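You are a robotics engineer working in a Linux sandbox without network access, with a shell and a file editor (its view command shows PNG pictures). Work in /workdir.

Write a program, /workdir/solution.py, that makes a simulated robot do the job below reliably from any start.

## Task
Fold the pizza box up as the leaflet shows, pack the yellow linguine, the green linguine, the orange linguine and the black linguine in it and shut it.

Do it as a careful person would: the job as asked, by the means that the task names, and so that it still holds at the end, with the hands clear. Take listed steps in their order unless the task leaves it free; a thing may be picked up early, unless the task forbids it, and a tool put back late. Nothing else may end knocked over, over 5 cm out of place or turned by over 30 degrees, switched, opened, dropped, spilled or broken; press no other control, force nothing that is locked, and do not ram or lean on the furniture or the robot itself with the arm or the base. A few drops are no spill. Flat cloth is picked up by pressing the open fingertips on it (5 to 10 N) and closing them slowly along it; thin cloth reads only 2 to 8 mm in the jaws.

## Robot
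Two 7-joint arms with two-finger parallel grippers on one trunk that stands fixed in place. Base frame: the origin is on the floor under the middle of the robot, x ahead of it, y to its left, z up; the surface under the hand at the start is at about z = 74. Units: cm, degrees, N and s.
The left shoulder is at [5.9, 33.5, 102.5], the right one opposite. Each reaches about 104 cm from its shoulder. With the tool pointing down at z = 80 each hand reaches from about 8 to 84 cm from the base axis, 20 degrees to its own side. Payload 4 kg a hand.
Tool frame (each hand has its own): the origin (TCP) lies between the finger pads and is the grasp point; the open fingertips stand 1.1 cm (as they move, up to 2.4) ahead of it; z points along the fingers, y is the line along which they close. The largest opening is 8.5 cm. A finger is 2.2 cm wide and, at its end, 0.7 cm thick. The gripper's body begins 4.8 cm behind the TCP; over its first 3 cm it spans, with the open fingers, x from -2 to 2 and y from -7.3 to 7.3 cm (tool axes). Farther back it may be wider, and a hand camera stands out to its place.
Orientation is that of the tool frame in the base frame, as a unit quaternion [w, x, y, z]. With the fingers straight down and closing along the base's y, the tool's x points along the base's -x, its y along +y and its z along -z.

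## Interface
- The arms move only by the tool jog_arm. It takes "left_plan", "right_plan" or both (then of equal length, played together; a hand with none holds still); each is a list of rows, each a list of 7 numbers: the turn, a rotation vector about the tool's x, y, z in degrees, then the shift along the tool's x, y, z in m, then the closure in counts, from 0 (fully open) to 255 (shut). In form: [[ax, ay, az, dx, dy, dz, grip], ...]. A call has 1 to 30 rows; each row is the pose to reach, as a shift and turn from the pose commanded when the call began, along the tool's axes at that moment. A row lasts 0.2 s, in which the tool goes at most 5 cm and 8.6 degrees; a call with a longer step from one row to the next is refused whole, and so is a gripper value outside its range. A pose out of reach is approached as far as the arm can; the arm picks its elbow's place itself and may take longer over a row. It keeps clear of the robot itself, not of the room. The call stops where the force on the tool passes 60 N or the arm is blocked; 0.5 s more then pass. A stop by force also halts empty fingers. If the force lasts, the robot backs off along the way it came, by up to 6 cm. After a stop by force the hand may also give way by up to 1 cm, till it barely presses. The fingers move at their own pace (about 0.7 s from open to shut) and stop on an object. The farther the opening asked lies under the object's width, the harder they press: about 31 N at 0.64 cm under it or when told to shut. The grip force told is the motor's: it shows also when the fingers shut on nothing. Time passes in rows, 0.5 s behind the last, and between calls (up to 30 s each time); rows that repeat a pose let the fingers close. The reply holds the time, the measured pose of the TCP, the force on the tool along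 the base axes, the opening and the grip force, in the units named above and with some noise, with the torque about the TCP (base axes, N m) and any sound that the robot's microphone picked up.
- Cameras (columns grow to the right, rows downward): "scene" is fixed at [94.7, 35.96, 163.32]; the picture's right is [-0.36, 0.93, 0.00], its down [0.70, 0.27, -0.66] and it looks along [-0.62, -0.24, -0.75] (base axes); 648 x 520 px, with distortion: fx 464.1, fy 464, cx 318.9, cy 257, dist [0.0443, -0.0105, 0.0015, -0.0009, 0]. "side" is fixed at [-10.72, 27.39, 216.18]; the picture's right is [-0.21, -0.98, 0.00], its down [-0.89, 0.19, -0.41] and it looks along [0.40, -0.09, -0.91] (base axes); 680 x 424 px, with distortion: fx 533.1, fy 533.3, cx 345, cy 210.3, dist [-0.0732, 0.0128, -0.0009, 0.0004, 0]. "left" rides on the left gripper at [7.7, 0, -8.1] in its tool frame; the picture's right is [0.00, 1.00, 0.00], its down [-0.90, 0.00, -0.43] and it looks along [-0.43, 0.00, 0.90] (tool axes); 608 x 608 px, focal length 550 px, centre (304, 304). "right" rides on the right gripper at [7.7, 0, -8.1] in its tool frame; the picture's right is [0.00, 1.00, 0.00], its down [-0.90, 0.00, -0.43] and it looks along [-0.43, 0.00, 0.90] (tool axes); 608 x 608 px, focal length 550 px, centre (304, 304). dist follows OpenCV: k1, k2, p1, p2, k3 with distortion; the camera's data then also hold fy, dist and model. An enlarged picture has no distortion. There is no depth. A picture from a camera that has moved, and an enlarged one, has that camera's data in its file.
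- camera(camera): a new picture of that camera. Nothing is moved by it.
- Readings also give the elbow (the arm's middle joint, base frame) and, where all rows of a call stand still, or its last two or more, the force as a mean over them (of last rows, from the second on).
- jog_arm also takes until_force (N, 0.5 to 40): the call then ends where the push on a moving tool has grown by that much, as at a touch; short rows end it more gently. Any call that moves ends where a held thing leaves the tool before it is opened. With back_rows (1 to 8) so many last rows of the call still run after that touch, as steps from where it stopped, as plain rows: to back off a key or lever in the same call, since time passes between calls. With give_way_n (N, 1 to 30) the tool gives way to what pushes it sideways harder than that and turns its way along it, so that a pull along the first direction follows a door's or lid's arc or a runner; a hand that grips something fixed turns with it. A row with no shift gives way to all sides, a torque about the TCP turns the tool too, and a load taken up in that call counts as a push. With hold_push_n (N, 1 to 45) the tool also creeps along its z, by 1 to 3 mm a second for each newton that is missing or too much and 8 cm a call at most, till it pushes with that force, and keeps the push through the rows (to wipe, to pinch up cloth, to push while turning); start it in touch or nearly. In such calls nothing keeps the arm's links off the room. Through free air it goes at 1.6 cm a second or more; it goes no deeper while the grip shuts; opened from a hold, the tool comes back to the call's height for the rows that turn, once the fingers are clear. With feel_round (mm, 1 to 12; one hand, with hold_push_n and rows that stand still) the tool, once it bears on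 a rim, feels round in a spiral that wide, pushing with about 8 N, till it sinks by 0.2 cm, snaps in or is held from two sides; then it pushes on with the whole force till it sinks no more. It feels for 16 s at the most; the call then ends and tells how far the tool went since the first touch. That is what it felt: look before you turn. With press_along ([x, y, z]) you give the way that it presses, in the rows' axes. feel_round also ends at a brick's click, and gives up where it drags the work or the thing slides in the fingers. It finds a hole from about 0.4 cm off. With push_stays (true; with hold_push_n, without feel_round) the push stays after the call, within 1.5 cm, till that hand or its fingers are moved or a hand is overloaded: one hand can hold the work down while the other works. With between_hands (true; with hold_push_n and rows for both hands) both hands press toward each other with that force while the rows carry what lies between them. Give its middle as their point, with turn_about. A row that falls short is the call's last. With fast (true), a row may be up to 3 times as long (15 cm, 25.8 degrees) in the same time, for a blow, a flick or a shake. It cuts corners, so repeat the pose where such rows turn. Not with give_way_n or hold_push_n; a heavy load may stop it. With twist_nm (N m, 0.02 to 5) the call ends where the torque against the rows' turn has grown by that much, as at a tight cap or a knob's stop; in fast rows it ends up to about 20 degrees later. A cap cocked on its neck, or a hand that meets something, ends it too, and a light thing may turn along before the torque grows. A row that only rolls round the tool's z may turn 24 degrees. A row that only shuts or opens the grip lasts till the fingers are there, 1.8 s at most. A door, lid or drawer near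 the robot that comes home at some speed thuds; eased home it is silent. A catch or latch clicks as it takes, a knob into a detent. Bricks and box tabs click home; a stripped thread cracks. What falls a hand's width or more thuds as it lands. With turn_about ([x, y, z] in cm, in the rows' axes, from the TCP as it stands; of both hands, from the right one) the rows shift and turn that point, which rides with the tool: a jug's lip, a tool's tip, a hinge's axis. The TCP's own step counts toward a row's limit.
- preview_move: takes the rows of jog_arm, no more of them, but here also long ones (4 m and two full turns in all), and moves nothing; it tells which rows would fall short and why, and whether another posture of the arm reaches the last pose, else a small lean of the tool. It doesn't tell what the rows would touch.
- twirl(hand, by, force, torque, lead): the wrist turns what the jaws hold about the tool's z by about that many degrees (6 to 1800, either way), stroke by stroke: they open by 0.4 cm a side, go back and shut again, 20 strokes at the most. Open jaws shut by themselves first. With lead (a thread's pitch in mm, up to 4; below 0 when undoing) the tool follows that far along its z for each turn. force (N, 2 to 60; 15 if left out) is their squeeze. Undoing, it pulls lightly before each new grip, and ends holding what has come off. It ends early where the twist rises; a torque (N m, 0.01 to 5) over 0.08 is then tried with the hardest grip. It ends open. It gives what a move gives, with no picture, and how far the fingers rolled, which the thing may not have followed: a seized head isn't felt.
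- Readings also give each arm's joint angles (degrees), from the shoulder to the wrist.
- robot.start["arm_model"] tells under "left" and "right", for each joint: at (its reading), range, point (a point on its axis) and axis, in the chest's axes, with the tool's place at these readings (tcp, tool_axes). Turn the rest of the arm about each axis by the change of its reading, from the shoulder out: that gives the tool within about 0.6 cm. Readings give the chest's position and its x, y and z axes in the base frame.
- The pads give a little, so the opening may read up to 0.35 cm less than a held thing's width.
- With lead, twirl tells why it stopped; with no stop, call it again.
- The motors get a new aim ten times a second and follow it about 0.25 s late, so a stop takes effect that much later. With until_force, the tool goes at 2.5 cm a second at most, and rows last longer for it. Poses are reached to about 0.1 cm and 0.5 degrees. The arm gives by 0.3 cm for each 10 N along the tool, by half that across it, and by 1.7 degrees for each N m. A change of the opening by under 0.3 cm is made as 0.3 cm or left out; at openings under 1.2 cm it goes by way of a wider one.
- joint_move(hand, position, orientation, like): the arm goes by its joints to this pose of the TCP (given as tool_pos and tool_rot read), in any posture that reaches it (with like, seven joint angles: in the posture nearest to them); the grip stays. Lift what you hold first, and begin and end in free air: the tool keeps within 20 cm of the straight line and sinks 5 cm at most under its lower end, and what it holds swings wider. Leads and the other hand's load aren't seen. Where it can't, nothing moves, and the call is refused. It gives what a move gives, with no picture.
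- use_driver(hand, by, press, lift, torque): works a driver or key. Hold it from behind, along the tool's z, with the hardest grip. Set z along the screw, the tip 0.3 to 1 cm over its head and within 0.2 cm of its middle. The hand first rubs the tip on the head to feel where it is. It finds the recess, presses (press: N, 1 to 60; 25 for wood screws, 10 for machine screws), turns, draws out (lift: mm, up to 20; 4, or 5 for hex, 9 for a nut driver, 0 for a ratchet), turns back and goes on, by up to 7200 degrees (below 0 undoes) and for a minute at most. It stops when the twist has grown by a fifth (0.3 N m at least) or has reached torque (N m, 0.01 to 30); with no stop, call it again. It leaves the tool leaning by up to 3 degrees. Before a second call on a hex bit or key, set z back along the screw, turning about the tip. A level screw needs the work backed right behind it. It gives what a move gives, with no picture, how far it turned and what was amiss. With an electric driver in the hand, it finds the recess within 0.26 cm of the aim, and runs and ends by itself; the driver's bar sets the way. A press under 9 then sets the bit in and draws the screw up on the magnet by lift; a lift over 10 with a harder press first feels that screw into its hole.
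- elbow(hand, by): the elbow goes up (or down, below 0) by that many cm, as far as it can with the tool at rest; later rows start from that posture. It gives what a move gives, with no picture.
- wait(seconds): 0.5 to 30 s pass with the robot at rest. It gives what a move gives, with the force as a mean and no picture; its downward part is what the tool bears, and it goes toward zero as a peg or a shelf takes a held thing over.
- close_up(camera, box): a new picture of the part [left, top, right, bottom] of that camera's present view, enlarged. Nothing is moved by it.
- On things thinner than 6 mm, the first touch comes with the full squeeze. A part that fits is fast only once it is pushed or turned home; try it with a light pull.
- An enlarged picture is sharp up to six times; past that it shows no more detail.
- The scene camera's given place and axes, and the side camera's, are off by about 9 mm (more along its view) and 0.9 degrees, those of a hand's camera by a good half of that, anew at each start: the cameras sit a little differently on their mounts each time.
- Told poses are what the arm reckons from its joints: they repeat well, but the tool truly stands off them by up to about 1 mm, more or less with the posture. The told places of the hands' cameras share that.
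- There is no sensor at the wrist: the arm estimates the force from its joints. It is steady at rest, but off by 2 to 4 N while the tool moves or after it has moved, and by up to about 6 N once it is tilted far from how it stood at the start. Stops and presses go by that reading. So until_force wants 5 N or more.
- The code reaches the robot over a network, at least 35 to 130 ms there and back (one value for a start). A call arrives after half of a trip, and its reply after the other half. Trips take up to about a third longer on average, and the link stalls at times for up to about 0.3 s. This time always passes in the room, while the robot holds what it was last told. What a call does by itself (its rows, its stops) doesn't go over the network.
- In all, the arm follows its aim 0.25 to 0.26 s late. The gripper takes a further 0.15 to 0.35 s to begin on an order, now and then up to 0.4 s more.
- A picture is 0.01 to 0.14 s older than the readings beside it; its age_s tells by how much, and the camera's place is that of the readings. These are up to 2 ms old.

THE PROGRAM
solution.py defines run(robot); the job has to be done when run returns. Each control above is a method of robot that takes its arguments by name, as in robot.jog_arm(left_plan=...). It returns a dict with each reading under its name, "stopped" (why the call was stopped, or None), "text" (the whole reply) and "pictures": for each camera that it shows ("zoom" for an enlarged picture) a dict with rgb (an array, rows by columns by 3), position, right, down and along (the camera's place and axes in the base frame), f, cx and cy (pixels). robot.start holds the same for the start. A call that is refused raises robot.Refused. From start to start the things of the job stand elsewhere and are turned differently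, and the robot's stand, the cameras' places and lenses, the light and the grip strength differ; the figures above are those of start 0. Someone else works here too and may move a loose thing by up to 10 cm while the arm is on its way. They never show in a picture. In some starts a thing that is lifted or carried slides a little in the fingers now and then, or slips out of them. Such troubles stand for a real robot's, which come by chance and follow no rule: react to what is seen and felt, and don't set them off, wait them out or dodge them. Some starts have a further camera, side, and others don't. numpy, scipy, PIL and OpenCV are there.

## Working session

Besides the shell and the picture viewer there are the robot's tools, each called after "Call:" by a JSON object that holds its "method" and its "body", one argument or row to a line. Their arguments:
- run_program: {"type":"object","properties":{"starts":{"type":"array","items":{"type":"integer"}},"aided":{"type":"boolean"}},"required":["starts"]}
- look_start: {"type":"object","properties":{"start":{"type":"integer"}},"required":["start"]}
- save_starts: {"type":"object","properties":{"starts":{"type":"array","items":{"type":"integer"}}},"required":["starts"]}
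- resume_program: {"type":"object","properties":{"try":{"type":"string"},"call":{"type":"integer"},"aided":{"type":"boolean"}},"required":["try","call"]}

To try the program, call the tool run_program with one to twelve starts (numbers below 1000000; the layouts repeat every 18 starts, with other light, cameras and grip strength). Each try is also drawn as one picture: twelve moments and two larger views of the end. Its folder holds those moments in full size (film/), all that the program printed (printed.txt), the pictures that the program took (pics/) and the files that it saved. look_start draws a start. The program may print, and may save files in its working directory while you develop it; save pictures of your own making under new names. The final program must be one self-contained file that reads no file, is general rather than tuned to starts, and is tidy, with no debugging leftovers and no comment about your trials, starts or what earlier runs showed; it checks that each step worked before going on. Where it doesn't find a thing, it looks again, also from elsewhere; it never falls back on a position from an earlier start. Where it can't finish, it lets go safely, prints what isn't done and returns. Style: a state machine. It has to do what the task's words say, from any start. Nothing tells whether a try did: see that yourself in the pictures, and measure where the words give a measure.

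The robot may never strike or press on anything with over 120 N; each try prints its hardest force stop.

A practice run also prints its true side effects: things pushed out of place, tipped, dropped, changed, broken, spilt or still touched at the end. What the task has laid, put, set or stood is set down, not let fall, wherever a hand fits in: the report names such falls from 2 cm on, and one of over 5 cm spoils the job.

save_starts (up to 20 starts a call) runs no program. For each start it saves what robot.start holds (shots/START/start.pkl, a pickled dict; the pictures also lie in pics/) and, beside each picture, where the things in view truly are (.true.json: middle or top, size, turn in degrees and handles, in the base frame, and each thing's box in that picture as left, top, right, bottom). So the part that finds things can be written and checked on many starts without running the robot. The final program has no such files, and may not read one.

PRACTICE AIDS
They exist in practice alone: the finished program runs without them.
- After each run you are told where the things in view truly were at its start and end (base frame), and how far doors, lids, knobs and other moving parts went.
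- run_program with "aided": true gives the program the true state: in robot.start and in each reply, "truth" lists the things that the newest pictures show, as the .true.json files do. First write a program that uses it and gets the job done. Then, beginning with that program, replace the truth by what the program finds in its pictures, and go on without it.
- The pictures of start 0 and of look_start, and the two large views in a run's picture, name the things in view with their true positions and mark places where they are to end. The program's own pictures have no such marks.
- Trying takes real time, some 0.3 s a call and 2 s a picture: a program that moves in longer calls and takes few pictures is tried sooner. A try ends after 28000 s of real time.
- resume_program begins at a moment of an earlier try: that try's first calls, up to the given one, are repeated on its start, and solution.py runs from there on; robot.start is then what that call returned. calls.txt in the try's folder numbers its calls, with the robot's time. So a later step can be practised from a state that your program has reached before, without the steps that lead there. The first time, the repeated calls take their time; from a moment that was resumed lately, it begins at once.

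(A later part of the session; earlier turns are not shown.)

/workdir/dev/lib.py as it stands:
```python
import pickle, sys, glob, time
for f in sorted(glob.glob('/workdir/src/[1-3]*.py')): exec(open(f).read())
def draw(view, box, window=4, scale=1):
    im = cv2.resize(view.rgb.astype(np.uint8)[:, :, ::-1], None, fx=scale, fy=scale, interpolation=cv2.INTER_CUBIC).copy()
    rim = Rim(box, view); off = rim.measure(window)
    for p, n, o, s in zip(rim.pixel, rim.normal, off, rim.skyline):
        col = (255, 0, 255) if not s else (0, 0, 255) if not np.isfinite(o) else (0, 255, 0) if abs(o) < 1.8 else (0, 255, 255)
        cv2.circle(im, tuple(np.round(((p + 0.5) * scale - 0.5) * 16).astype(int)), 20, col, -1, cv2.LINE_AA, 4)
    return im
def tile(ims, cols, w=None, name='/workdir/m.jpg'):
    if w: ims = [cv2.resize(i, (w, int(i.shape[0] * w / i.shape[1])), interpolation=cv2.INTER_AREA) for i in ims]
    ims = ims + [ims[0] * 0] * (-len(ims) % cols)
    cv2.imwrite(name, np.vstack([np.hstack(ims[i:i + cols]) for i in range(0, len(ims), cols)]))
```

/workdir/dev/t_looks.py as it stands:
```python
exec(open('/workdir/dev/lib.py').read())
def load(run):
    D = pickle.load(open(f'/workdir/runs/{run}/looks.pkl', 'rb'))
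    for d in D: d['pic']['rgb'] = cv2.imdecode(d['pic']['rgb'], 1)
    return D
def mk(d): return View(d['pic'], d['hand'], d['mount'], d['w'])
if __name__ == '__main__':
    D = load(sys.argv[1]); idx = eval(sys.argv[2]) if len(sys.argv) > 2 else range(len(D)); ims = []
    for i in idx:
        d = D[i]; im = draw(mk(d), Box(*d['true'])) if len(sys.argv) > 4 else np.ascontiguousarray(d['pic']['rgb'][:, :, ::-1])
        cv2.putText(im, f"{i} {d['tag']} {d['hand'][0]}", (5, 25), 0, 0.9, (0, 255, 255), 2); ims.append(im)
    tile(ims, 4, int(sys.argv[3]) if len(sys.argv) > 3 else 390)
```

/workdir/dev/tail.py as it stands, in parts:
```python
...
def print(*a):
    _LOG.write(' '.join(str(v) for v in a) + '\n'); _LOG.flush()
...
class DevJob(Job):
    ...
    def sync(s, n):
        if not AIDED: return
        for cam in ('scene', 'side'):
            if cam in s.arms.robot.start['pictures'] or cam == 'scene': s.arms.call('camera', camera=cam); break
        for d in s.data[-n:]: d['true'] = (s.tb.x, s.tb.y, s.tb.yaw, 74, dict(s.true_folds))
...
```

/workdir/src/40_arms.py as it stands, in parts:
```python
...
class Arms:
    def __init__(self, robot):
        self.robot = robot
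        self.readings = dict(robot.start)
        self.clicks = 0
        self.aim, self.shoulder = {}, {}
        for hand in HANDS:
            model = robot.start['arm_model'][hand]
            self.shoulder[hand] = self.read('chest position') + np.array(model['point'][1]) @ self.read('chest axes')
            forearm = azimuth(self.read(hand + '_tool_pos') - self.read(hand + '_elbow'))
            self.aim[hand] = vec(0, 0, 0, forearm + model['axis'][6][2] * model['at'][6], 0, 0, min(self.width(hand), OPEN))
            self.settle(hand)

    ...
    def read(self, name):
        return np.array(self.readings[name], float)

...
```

```bash
cd /workdir; head -16 runs/049_start23/log.txt | cut -c1-150; tail -4 runs/049_start23/log.txt | cut -c1-200; for s in 20 22 26; do echo "### $s"; grep -v "^  File\|^    \|^Trace" runs/049_start$s/log.txt | cut -c1-170; done
```

```text
== find #0 [ 45. -16.   0.] J [ -8.  31. -43.  81.  21.  77. 144.] [-29.  42. -63.  80.  37.  80. 146.]
== place #7 [ 62.4 -21.6 -22.8] J [ 11.   9. -55.  90.  27.  68. -51.] [-41. -15.  -6. 108. -18.  66.  40.]
heights {'left': np.float64(-0.14173900588514243), 'right': np.float64(-0.004706302473977075)}
forces [4.9 0.4 7.4] [ 1.   2.8 12.3]
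== find #13 [ 62.4 -21.6 -22.8] J [ 30.  50. -40.  69.  39.  58. -53.] [-25.  30. -16.  96.  10.  56.   5.]
== place #19 [ 59.2 -22.4 -20.2] J [  5.  12. -64.  89.  31.  70. -55.] [-23. -16.   7. 108. -12.  65.  32.]
heights {'left': np.float64(-0.1117390058851413), 'right': np.float64(-0.024706302473973096)}
forces [4.8 0.5 6.8] [ 1.1  3.3 13. ]
== find #25 [ 59.2 -22.4 -20.2] J [ 27.  52. -48.  68.  45.  60. -56.] [-14.  28.   0.  96.  -0.  56.  14.]
== place #31 [ 57.5 -22.7 -17.8] J [-62. -20. -93.  90. -14.  64. -13.] [ -5. -17.  19. 109.  -5.  64.  26.]
heights {'left': np.float64(-0.10326549710710253), 'right': np.float64(-0.024706302473973096)}
forces [4.1 0.  7.8] [-1.2  5.2 13.1]
== find #37 [ 57.5 -22.7 -17.8] J [-114.  -58. -125.   54.  -47.   78.   -4.] [-3. 29. 16. 97. -9. 56. 23.]
== place #43 [ 57.  -22.8 -16.9] J [-61. -23. -88.  90. -19.  66.  -8.] [ 14. -20.  30. 109.   3.  64.  16.]
heights {'left': np.float64(-0.09326549710709742), 'right': np.float64(-0.01470630247396798)}
forces [ 4.3 -0.1  7. ] [-4.2  5.4 14.3]
    raise Trouble(stop or 'a pose was out of reach')
<run_path>.Trouble: a pose was out of reach

end #1190 t=2553 
### 20
== find #0 [ 45. -16.   0.] J [ 19.  23. -21.  76.   8.  82. 141.] [-30.  32. -71.  82.  30.  87. 141.]
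== place #7 [ 47.  -26.6 -27.7] J [ 31.   6. -29.  91.  21.  66. -45.] [-45. -15.  -9. 108. -19.  67.  41.]
heights {'left': np.float64(-0.053265497107105375), 'right': np.float64(-0.024706302473973096)}
forces [ 0.5  0.7 10.2] [-8.   0.4 16.5]
== find #13 [ 47.  -26.6 -27.7] J [ 45.  51. -23.  58.  21.  68. -46.] [-32.  25. -16. 104.   8.  52.  12.]
== place #19 [ 47.5 -26.1 -16.4] J [ 22.   7. -41.  90.  24.  67. -48.] [-26. -15.   5. 109. -13.  65.  34.]
heights {'left': np.float64(-0.0732654971071014), 'right': np.float64(-0.004706302473977075)}
forces [ 4.9 -0.5  8.8] [-9.4  0.6 16.3]
== find #25 [ 47.5 -26.1 -16.4] J [ 40.  53. -36.  57.  32.  70. -51.] [-21.  24.  -0. 104.   0.  52.  20.]
== place #31 [ 47.1 -25.9 -10.3] J [ 14.   9. -52.  90.  27.  68. -51.] [ -9. -16.  16. 109.  -7.  64.  28.]
heights {'left': np.float64(-0.034706302473964), 'right': np.float64(-0.024706302473973096)}
forces [ 5.8 -0.2  7.9] [-8.2  0.  16.6]
== find #37 [ 47.1 -25.9 -10.3] J [ 42.  61. -42.  40.  36.  86. -48.] [-10.  24.  15. 105.  -8.  52.  28.]
  TXT left hand out of reach, approached as far as the arm can: row 4 (row 4: joint 4 at its end (1 is at the shoulder); short by 0.5 cm and 0.0 degrees)
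ile "solution.py", line 1177, in run
<run_path>.Trouble: a pose was out of reach

end #38 t=79 
### 22
== find #0 [ 45. -16.   0.] J [ -3.  31. -42.  74.  20.  83. 144.] [-11.  17. -46.  86.  12.  82. 145.]
== place #7 [ 37.6 -21.2 -17.3] J [ 14.   8. -51.  90.  26.  67. -50.] [-24. -15.   6. 108. -12.  65.  34.]
heights {'left': np.float64(-0.024706302473973096), 'right': np.float64(-0.004706302473977075)}
forces [ 0.3 -1.4  7. ] [-8.4  2.7 18.7]
== find #13 [ 37.6 -21.2 -17.3] J [ 42.  56. -42.  54.  34.  80. -55.] [-21.  20.  -0. 111.   0.  50.  20.]
== place #19 [ 39.2 -23.2  -7.3] J [ 11.   8. -55.  90.  27.  67. -51.] [-11. -16.  15. 109.  -7.  64.  28.]
heights {'left': np.float64(-0.05470630247397423), 'right': np.float64(-0.034706302473964)}
forces [ 1.2 -0.7  8.6] [-9.   0.2 19.9]
== find #25 [ 39.2 -23.2  -7.3] J [ 41.  56. -44.  54.  36.  81. -56.] [-10.  19.  14. 112.  -6.  49.  27.]
== place #31 [ 40.1 -24.1  -1.1] J [  9.  10. -58.  90.  29.  68. -52.] [  5. -18.  25. 109.  -1.  63.  21.]
heights {'left': np.float64(-0.04470630247396912), 'right': np.float64(-0.04470630247396912)}
forces [ 3.3  1.7 10. ] [-10.1  -0.4  19.7]
== find #37 [ 40.1 -24.1  -1.1] J [ 40.  57. -47.  54.  38.  81. -57.] [  1.  21.  28. 112. -13.  50.  34.]
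== calibrate #43 [ 40.3 -24.5   1.9] J [  4.  12. -66.  90.  32.  70. -56.] [ 20. -21.  33. 109.   6.  64.  12.]
cal [ 0.54  0.03  0.94  0.28  0.21 -0.01] [559 527] [ 40.05 -24.41   1.48]
cal [-0.34  0.19 -0.9  -0.15 -0.61  0.06] [692 615] [ 40.04 -24.52   2.24]
== sides #69 [ 40.  -24.5   2.2] J [ 10.  47. -71.  84.  44.  81.   6.] [ 39.  38.  81. 114. -39.  63. -41.]
cracked #84 t=140  |r [-6.0,-3.7,3.3] F[-1,0,2] w6.48 f0
cracked #96 t=155 FS=52 |r [6.8,-4.1,3.7] F[12,-5,7] w6.73 f7
  STOP stopped in row 1 (left hand): the held thing left the tool; the commanded pose is now the measured one
bent #122 t=186 FS=136 FFE=-2 FBE=-2 |r [3.5,-3.8,2.7] F[2,-1,7] w4.43 f2
  STOP stopped in row 1 (left hand): the held thing left the tool; the commanded pose is now the measured one
bent #148 t=218 FS=79 |r [-3.2,-3.7,2.5] F[-2,0,2] w4.4 f0
== ears #156 [ 40.6 -25.2   1.7] J [ 27.  60. -25.  99.  68. -16. -17.] [ 46.  36.  74. 106. -33.  64. -48.]
ear #160 t=237  |r [-5.7,-6.8,2.2] F[2,-4,3] w0.0 f27
ear #172 t=259 FS=76 FBE=139 |r [5.7,-6.8,2.1] F[1,-2,2] w0.0 f22
  STOP stopped in row 2 (left hand): the held thing left the tool; the commanded pose is now the measured one
ear #199 t=301 FBE=81 |l [-5.7,6.8,2.0] F[0,0,1] w0.0 f27
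ear #211 t=322 FS=74 FFE=143 |l [5.9,6.8,2.1] F[-3,1,1] w0.0 f26
== inner_wall #219 [ 40.8 -25.2   1.8] J [ 12.  42. -62.  98.  40.  40.   3.] [ -6.  49.  26. 119. -62.  60.  83.]
cracked #223 t=340 FFE=84 WT=8 IW=60 |l [0.2,11.6,4.2] F[-3,9,12] w6.76 f7
inner #234 t=361 WT=12 IW=155 |l [-0.1,10.7,1.1] F[-2,1,8] w0.0 f24
look err -0.06,-0.39,-0.3 [193  83] #242 t=369 FW=2 IW=91
== front_wall #242 [ 40.8 -25.4   1.7] J [  9.  50. -62.  83.  36.  49.  18.] [ -6.  48.  26. 119. -62.  60.  83.]
raised #244 t=378 FFE=93 FW=85 IW=86 |l [1.5,6.2,5.3] F[-3,3,0] w6.6 f2
rolled #252 t=391 FS=86 FFE=90 FW=91 WT=28 IW=128 |l [1.7,8.1,2.9] F[-2,0,18] w1.49 f33
== lock #253 [ 40.8 -25.4   1.7] J [ 44.  57. -22.  65.  21.  60. -69.] [ -6.  48.  26. 119. -62.  60.  83.]
pinched #257 t=400 WT=46 IW=125 |l [1.7,8.2,1.9] F[-1,0,9] w1.24 f9
  TXT right hand out of reach, approached as far as the arm can: row 2 (row 2: joint 4 at its end (1 is at the shoulder); short by 0.3 cm and 5.0 degrees)
<run_path>.Trouble: a pose was out of reach

end #259 t=406 FS=88 FFE=90 FBE=81 FW=91 WT=50 IW=123
### 26
== find #0 [ 45. -16.   0.] J [-42.  35. -76.  82.  34.  88. 148.] [ 31.  23.  -3.  78.   1.  78. 145.]
== place #7 [51.2 -3.7 19.8] J [-63. -34. -76.  90. -35.  73.   5.] [ 29. -24.  36. 110.  11.  64.   6.]
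heights {'left': np.float64(0.34529369752603145), 'right': np.float64(0.04529369752603429)}
forces [-1.   0.6  6.4] [ 4.6  4.  11.2]
== find #13 [51.2 -3.7 19.8] J [-108.  -57. -113.   68.  -50.   85.    7.] [ 22.  24.  35. 108. -17.  53.  22.]
== place #19 [ 47.3 -11.2   8.9] J [-63. -34. -75.  90. -36.  73.   6.] [ 41. -28.  41. 110.  19.  67.  -3.]
heights {'left': np.float64(0.0052936975260280406), 'right': np.float64(0.02529369752602406)}
forces [ 0.7  3.3 10.6] [ 3.6  3.9 12.1]
== find #25 [ 47.3 -11.2   8.9] J [-107.  -57. -111.   68.  -52.   85.    8.] [ 32.  28.  51. 109. -26.  56.  30.]
== place #31 [ 46.5 -13.    3.9] J [-64. -35. -75.  89. -36.  74.   6.] [ 52. -33.  42. 110.  27.  70. -12.]
heights {'left': np.float64(0.015293697526033156), 'right': np.float64(-0.08470630247397537)}
forces [ 0.6  5.1 11.6] [ 6.1  0.8 10.8]
== find #37 [ 46.5 -13.    3.9] J [-108.  -56. -114.   68.  -50.   84.    7.] [131. -35. 116. 109.  37.  59. -31.]
== calibrate #43 [ 46.3 -13.6   1.6] J [-63. -34. -76.  90. -34.  73.   5.] [ 68. -42.  42. 110.  39.  80. -28.]
cal [ 0.45 -0.4   0.93 -0.06  0.28  0.31] [549 527] [ 46.52 -13.59   1.88]
cal [-0.02 -0.27  0.56  0.18  0.13  0.21] [680 635] [ 46.53 -13.92   1.63]
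== sides #69 [ 46.5 -13.9   1.6] J [-114.  -38. -116.   87.  -35.   77.   89.] [ 144.  -34.  125.  103.   35.   63. -130.]
  PREV right hand would fall short: row 6, 7, 8, 9 (row 6: joint 1, 7 at its end (1 is at the shoulder); short by 2.1 cm and 0.0 degrees; another posture of the arm reach
cracked #85 t=134  |r [-5.9,-3.8,3.0] F[-2,0,-2] w6.51 f0
cracked #97 t=149 FS=55 |r [6.8,-4.0,3.7] F[11,-4,7] w6.76 f8
bent #122 t=179 FS=135 |r [3.5,-3.8,2.8] F[4,-1,3] w4.4 f2
  STOP stopped in row 1 (left hand): the held thing left the tool; the commanded pose is now the measured one
  PREV right hand would fall short: row 6, 7, 8, 9 (row 6: joint 1, 7 at its end (1 is at the shoulder); short by 2.9 cm and 0.0 degrees; another posture of the arm reach
bent #149 t=210 FS=78 |r [-3.2,-3.8,2.3] F[-1,0,-1] w4.31 f0
== ears #157 [ 46.4 -14.2   0.9] J [-134.  -60. -146.  100. -102.   66.  141.] [ 152.  -40.  119.   94.   41.   73. -133.]
ear #161 t=228  |r [-5.7,-6.9,2.0] F[-1,1,-1] w0.0 f28
ear #173 t=250 FS=76 FBE=142 |r [5.7,-6.8,2.0] F[0,-1,-1] w0.0 f28
  STOP stopped in row 3 (left hand): the held thing left the tool; the commanded pose is now the measured one
ear #200 t=290 FBE=83 |l [-5.8,6.8,2.0] F[-2,2,0] w0.0 f28
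ear #212 t=312 FFE=142 |l [5.8,6.8,2.0] F[-1,4,-1] w0.0 f28
== inner_wall #220 [ 46.5 -14.2   0.9] J [-113.  -34. -123.  103.  -61.   64.  104.] [128. -83. 101. 116.  68.  46. -51.]
cracked #224 t=330 FFE=83 WT=8 IW=61 |l [0.2,11.7,4.2] F[-1,12,12] w6.73 f8
inner #235 t=351 WT=14 IW=155 |l [0.1,10.7,1.1] F[0,3,4] w0.0 f28
== front_wall #243 [ 46.6 -14.3   0.7] J [-113.  -34. -124.  103.  -61.   64.  104.] [128. -83. 101. 116.  68.  46. -51.]
raised #245 t=367 FFE=91 FW=85 IW=88 |l [1.5,6.2,5.4] F[-2,7,0] w6.6 f2
rolled #253 t=381 FS=86 FW=91 WT=38 IW=127 |l [1.6,8.2,2.6] F[2,-1,12] w1.33 f35
== lock #254 [ 46.6 -14.3   0.7] J [-109.  -67. -113.   76.  -61.   75.   -3.] [128. -83. 102. 116.  68.  46. -51.]
pinched #258 t=390 WT=53 IW=122 |l [1.6,8.2,1.7] F[-2,2,3] w1.12 f6
  STOP stopped in row 1 (left hand): the held thing left the tool; the commanded pose is now the measured one
  TXT heard: click, click
pressed #263 t=403 FS=90 NFE=3 WT=94 IW=86 BW=-2 |l [1.5,8.6,1.5] F[0,5,-2] w1.05 f4 |r [-5.3,8.3,4.8] F[-8,-9,41] w0.0 f25
jaw 1.3 #264 t=405  |l [1.6,8.5,1.5] F[1,5,-1] w1.36 f2 |r [-5.2,8.4,4.8] F[-8,-7,41] w0.0 f25
== lid_edges #278 [ 46.5 -14.2   0.1] J [-114.  -33. -126.  103.  -60.   63.  104.] [115. -45. 101. 100.  46.  76. -68.]
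cracked #293 t=447 WT=94 NWg=51 |r [-5.7,-23.7,2.9] F[-15,-6,8] w6.79 f9
cracked #305 t=462 FWg=60 NWg=22 |r [5.5,-23.9,3.3] F[11,-4,5] w6.73 f7
cracked #330 t=492 FWg=27 F=74 |r [0.1,-26.8,3.6] F[-2,-10,14] w6.79 f8
bent #342 t=514 F=136 |r [0.1,-25.1,2.2] F[-1,-4,1] w4.43 f2
bent #354 t=534 FWg=139 F=79 |r [3.3,-23.5,2.2] F[0,-1,4] w4.37 f0
bent #366 t=553 FWg=81 NWg=144 |r [-3.3,-23.6,1.9] F[-5,-2,2] w4.37 f2
== back_wall #374 [ 47.2 -15.3  -0.2] J [-120.  -70. -145.   71. -103.   55.  112.] [ 141.  -38.  122.   95.   45.   73. -122.]
  STOP stopped in row 3 (left hand): the held thing left the tool; the commanded pose is now the measured one
flap pinched #390 t=581 NWg=84 |r [-0.1,-29.6,1.6] F[-2,-2,-2] w0.28 f29
lid up #392 t=590 L=9 F=76 |r [-0.1,-17.9,19.1] F[0,1,-8] w0.28 f30
behind #396 t=599 BW=21 F=79 |r [-0.1,-33.0,5.0] F[-4,-1,-2] w0.0 f29
wall up #399 t=612 L=9 |r [-0.1,-7.6,17.4] F[-1,-2,-2] w0.0 f25
== pack #409 [ 47.3 -15.2  -0.3] J [-105.  -42. -114.   88.  -69.   76.   94.] [ 103. -104.   82.   86.   44.   87.   81.]
gripped #420 t=629 FBE=85 BW=40 |l [-2.8,36.9,1.6] F[1,2,4] w5.12 f13
carried #421 t=634  |l [3.2,-3.4,6.5] F[1,3,2] w5.12 f13
low #422 t=635  |l [3.2,-3.4,0.9] F[0,1,0] w5.12 f13
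gripped #442 t=651  |l [5.6,38.6,1.5] F[1,1,1] w5.21 f14
carried #443 t=656  |l [-3.5,-3.3,6.6] F[-1,2,-2] w5.21 f14
low #444 t=657  |l [-3.4,-3.3,1.1] F[1,1,1] w5.21 f14
gripped #464 t=674  |l [-4.7,45.9,1.6] F[-1,2,1] w5.24 f15
carried #465 t=679  |l [3.3,3.3,6.6] F[0,1,-1] w5.24 f15
low #466 t=681  |l [3.4,3.3,1.0] F[0,3,-2] w5.24 f15
gripped #486 t=699  |l [3.8,47.7,1.5] F[0,3,2] w5.21 f13
carried #487 t=703  |l [-3.2,3.2,6.2] F[0,2,0] w5.21 f13
low #488 t=705  |l [-3.2,3.3,0.8] F[1,1,5] w5.21 f13
== shut #497 [ 47.3 -15.3  -0.4] J [-122.  -49. -121.   70.  -69.   82.   90.] [ 103. -104.   82.   86.   44.   87.   81.]
142 #502 t=726 WT=89 IW=90 L=44 FWg=78 |r [0.1,1.1,13.8] F[-8,-17,24] w0.0 f25
166 #505 t=732 FBE=96 WT=84 IW=95 BW=91 FWg=73 |r [0.3,3.7,9.2] F[-5,-9,21] w0.0 f25
tucked #506 t=735  |l [-0.1,7.8,6.0] F[-3,0,2] w0.0 f26
171 #507 t=737 WT=79 IW=100 |r [0.3,3.8,9.1] F[-8,-15,40] w0.0 f25
  STOP stopped in row 5 (right hand): the force on the tool passed its limit at 63 N (the readings are from after the stop); the commanded pose is now the measured one
<run_path>.Trouble: stopped in row 5 (right hand): the force on the tool passed its limit at 63 N (the readings are from after the stop); the commanded pose is now the me

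end #509 t=739 FS=88 FFE=90 FBE=97 FW=90 WT=73 IW=106 BW=91 L=44 FWg=70 NWg=84 F=79
```

```bash
cd /workdir
ls shots | tr '\n' ' '; python3 - <<'E'
import pickle, json, glob, numpy as np
s=pickle.load(open('shots/0/start.pkl','rb'))
print(s['arm_model']['right']['range'], np.round(s['arm_model']['right']['point'],1).tolist(), np.round(s['arm_model']['right']['axis'],2).tolist())
for k in range(18):
    T={}
    for f in glob.glob(f'shots/{k}/**/*.true.json', recursive=True):
        j=json.load(open(f)); j=j if isinstance(j,list) else j.get('things', j)
        for t in j: T.setdefault(t['name'],t)
    g=lambda n:(T[n]['centre'][:2], T[n].get('yaw',T[n].get('turn'))) if n in T else None
    print(k, g('pizza box'), g('pasta nest board'), [(n, T[n]['centre'][:2]) for n in T if 'leaf' in n or 'card' in n or 'cloth' in n])
print([n for n in T if not n.startswith('pizza')])
E
```

```text
0 1 10 11 12 13 14 15 16 17 2 3 4 5 6 7 8 9 [[-175.0, 175.0], [-126.0, 126.0], [-175.0, 175.0], [2.0, 145.0], [-175.0, 175.0], [-117.0, 117.0], [-175.0, 175.0]] [[6.0, -33.0, -12.8], [6.4, -33.3, 0.0], [12.0, -27.4, 19.4], [16.7, -20.6, 38.8], [30.4, -5.4, 35.0], [37.6, 2.2, 33.2], [37.6, 2.2, 16.4]] [[0.0, 0.0, 1.0], [-0.78, 0.63, 0.0], [-0.24, -0.3, -0.92], [-0.73, 0.69, -0.03], [-0.68, -0.71, 0.18], [-0.72, 0.69, 0.0], [0.0, -0.0, 1.0]]
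0 ([38.1, -6.5], -167.0) None []
1 ([50.5, -24.3], -173.0) ([47.2, 13.1], 118.0) []
2 ([47.7, -26.6], 152.0) ([45.6, 7.8], 48.0) []
3 ([51.9, -17.5], 156.0) ([58.0, 16.7], -100.0) []
4 ([37.6, -21.1], 163.0) ([46.7, 11.0], 47.0) [('pizza box leaflet', [73.2, -34.9])]
5 ([62.4, -21.8], 157.0) ([56.2, 10.0], 13.0) []
6 ([56.4, -7.6], 169.0) ([50.4, 28.6], 130.0) []
7 ([44.9, -14.1], 167.0) ([38.8, 20.8], -129.0) [('pizza box leaflet', [73.3, -29.0])]
8 ([51.5, -4.1], -160.0) ([48.1, 27.1], -168.0) []
9 ([44.9, -19.9], 161.0) ([44.0, 11.3], 142.0) []
10 ([43.6, -15.9], -158.0) ([44.8, 19.8], -152.0) []
11 ([46.4, -16.9], 178.0) ([37.7, 14.5], 157.0) []
12 ([41.1, -21.6], 173.0) ([54.4, 14.1], 76.0) []
13 ([34.5, -23.0], 180.0) ([33.0, 15.9], 103.0) []
14 ([40.3, -22.3], -164.0) ([39.8, 15.9], -74.0) [('pizza box leaflet', [72.1, -27.4])]
15 ([44.5, -15.8], -179.0) ([51.9, 20.2], 66.0) [('pizza box leaflet', [75.2, -27.2])]
16 ([57.2, -24.3], 156.0) ([52.4, 8.3], 94.0) []
17 ([39.8, -17.9], 170.0) None [('pizza box leaflet', [65.7, -29.7])]
['linguine']
```

```bash
cd /workdir; cat > dev/t_lay.py <<'E'
exec(open('/workdir/dev/lib.py').read())
ims=[]
for k in range(18):
    s=pickle.load(open(f'shots/{k}/start.pkl','rb')); S=2.9
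    ys,xs=np.meshgrid(np.arange(30,-62,-1/S),np.arange(85,15,-1/S)); P=np.stack([xs,ys,np.full_like(xs,74)],-1)
    out=None
    for cam in ('scene','side'):
        if cam not in s['pictures']: continue
        p=s['pictures'][cam]; A=np.column_stack([p[q] for q in('right','down','along')]); c=(P-p['position'])@A
        u=c[...,:2]/c[...,2:]; r2=(u**2).sum(-1,keepdims=True); d=p.get('dist',[0,0]); u=u*(1+d[0]*r2+d[1]*r2*r2)
        im=cv2.remap(p['rgb'][:,:,::-1],(u*p['f']+[p['cx'],p['cy']]).astype(np.float32),None,cv2.INTER_LINEAR)
        if out is None or -p['along'][2]>best: out=im; best=-p['along'][2]
    px=lambda x,y:(int((30-y)*S),int((85-x)*S))
    for x in (30,47,60,70): cv2.line(out,px(x,30),px(x,-62),(0,255,255) if x==47 else (255,255,255),1)
    for y in (0,-20,-40): cv2.line(out,px(15,y),px(85,y),(255,255,255),1)
    cv2.putText(out,str(k),(4,18),0,0.6,(0,0,255),2); ims.append(out)
tile(ims,6)
E
python3 dev/t_lay.py
```

```text
(no output)
```

View /workdir/m.jpg

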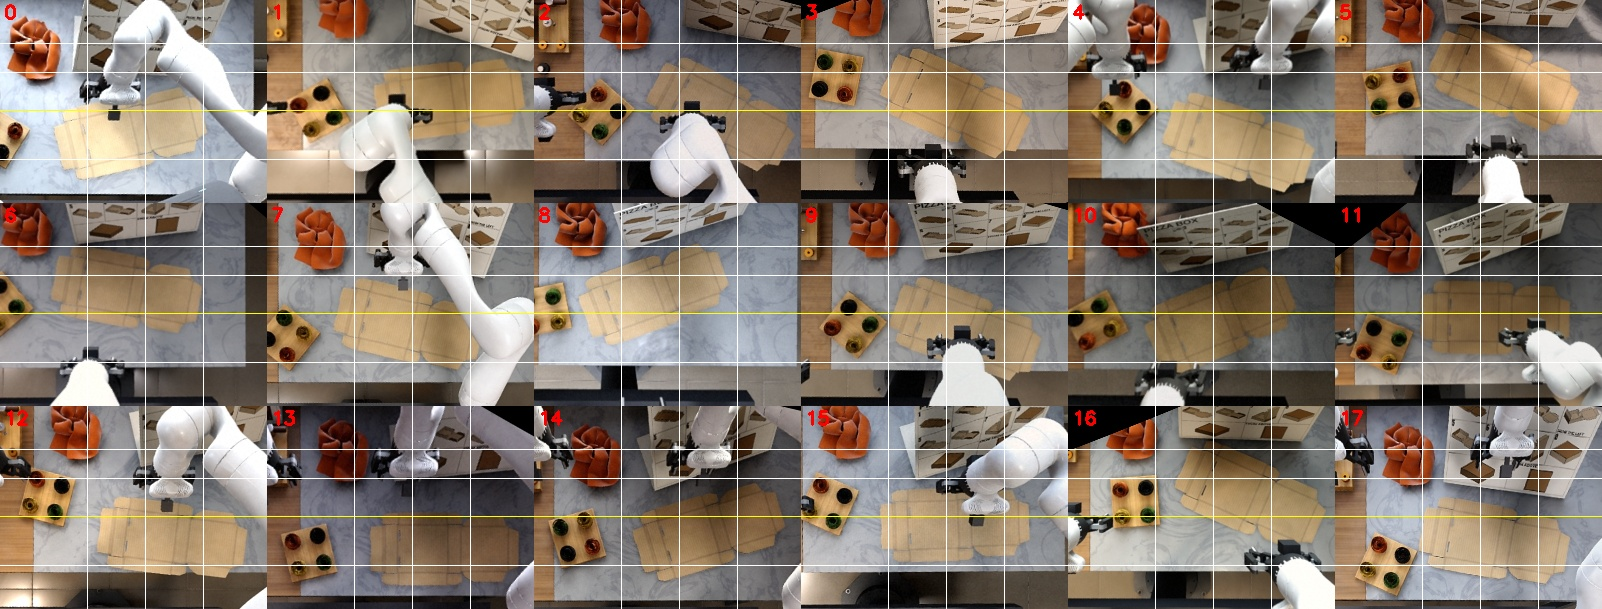

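```bash
cd /workdir; python3 - <<'E'
import sys; sys.argv=['']
__name__='x'
exec(open('dev/t_looks.py').read())
D=load('049_start26'); print([(i,d['tag'][:5],d.get('panels')) for i,d in enumerate(D) if 'panels' in d])
D2=load('049_start22'); print([(i,d['tag'][:5],d.get('panels')) for i,d in enumerate(D2) if 'panels' in d])
f=lambda d:np.ascontiguousarray(d['pic']['rgb'][:,:,::-1])
tile([f(D[29]),f(D[40]),f(D[46]),f(D2[40]),f(D[63]),f(D[67])],3,520)
E
```

```text
[(25, 'sides', ()), (27, 'sides', ('near side',)), (29, 'sides', ('far side',)), (31, 'sides', ()), (33, 'sides', ('far side',)), (35, 'sides', ()), (37, 'sides', ('near side',)), (39, 'ears', ('near back ear',)), (41, 'ears', ('far back ear',)), (43, 'ears', ()), (45, 'ears', ('near front ear',)), (47, 'ears', ('far front ear',)), (49, 'inner', ('inner wall',)), (51, 'inner', ('inner wall',)), (53, 'lock', ('front wall',)), (55, 'lid_e', ()), (57, 'lid_e', ('near wing',)), (59, 'lid_e', ('far wing',)), (61, 'lid_e', ()), (63, 'lid_e', ('flap',)), (65, 'lid_e', ('flap',)), (67, 'lid_e', ('far wing',)), (69, 'lid_e', ('near wing',)), (71, 'back_', ()), (73, 'back_', ('back wall',)), (77, 'pack', ()), (81, 'pack', ()), (85, 'pack', ()), (89, 'pack', ())]
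[(25, 'sides', ()), (27, 'sides', ('near side',)), (29, 'sides', ('far side',)), (31, 'sides', ()), (33, 'sides', ('far side',)), (35, 'sides', ()), (37, 'sides', ('near side',)), (39, 'ears', ('near back ear',)), (41, 'ears', ('far back ear',)), (43, 'ears', ()), (45, 'ears', ('near front ear',)), (47, 'ears', ('far front ear',)), (49, 'inner', ('inner wall',)), (51, 'inner', ('inner wall',))]
```

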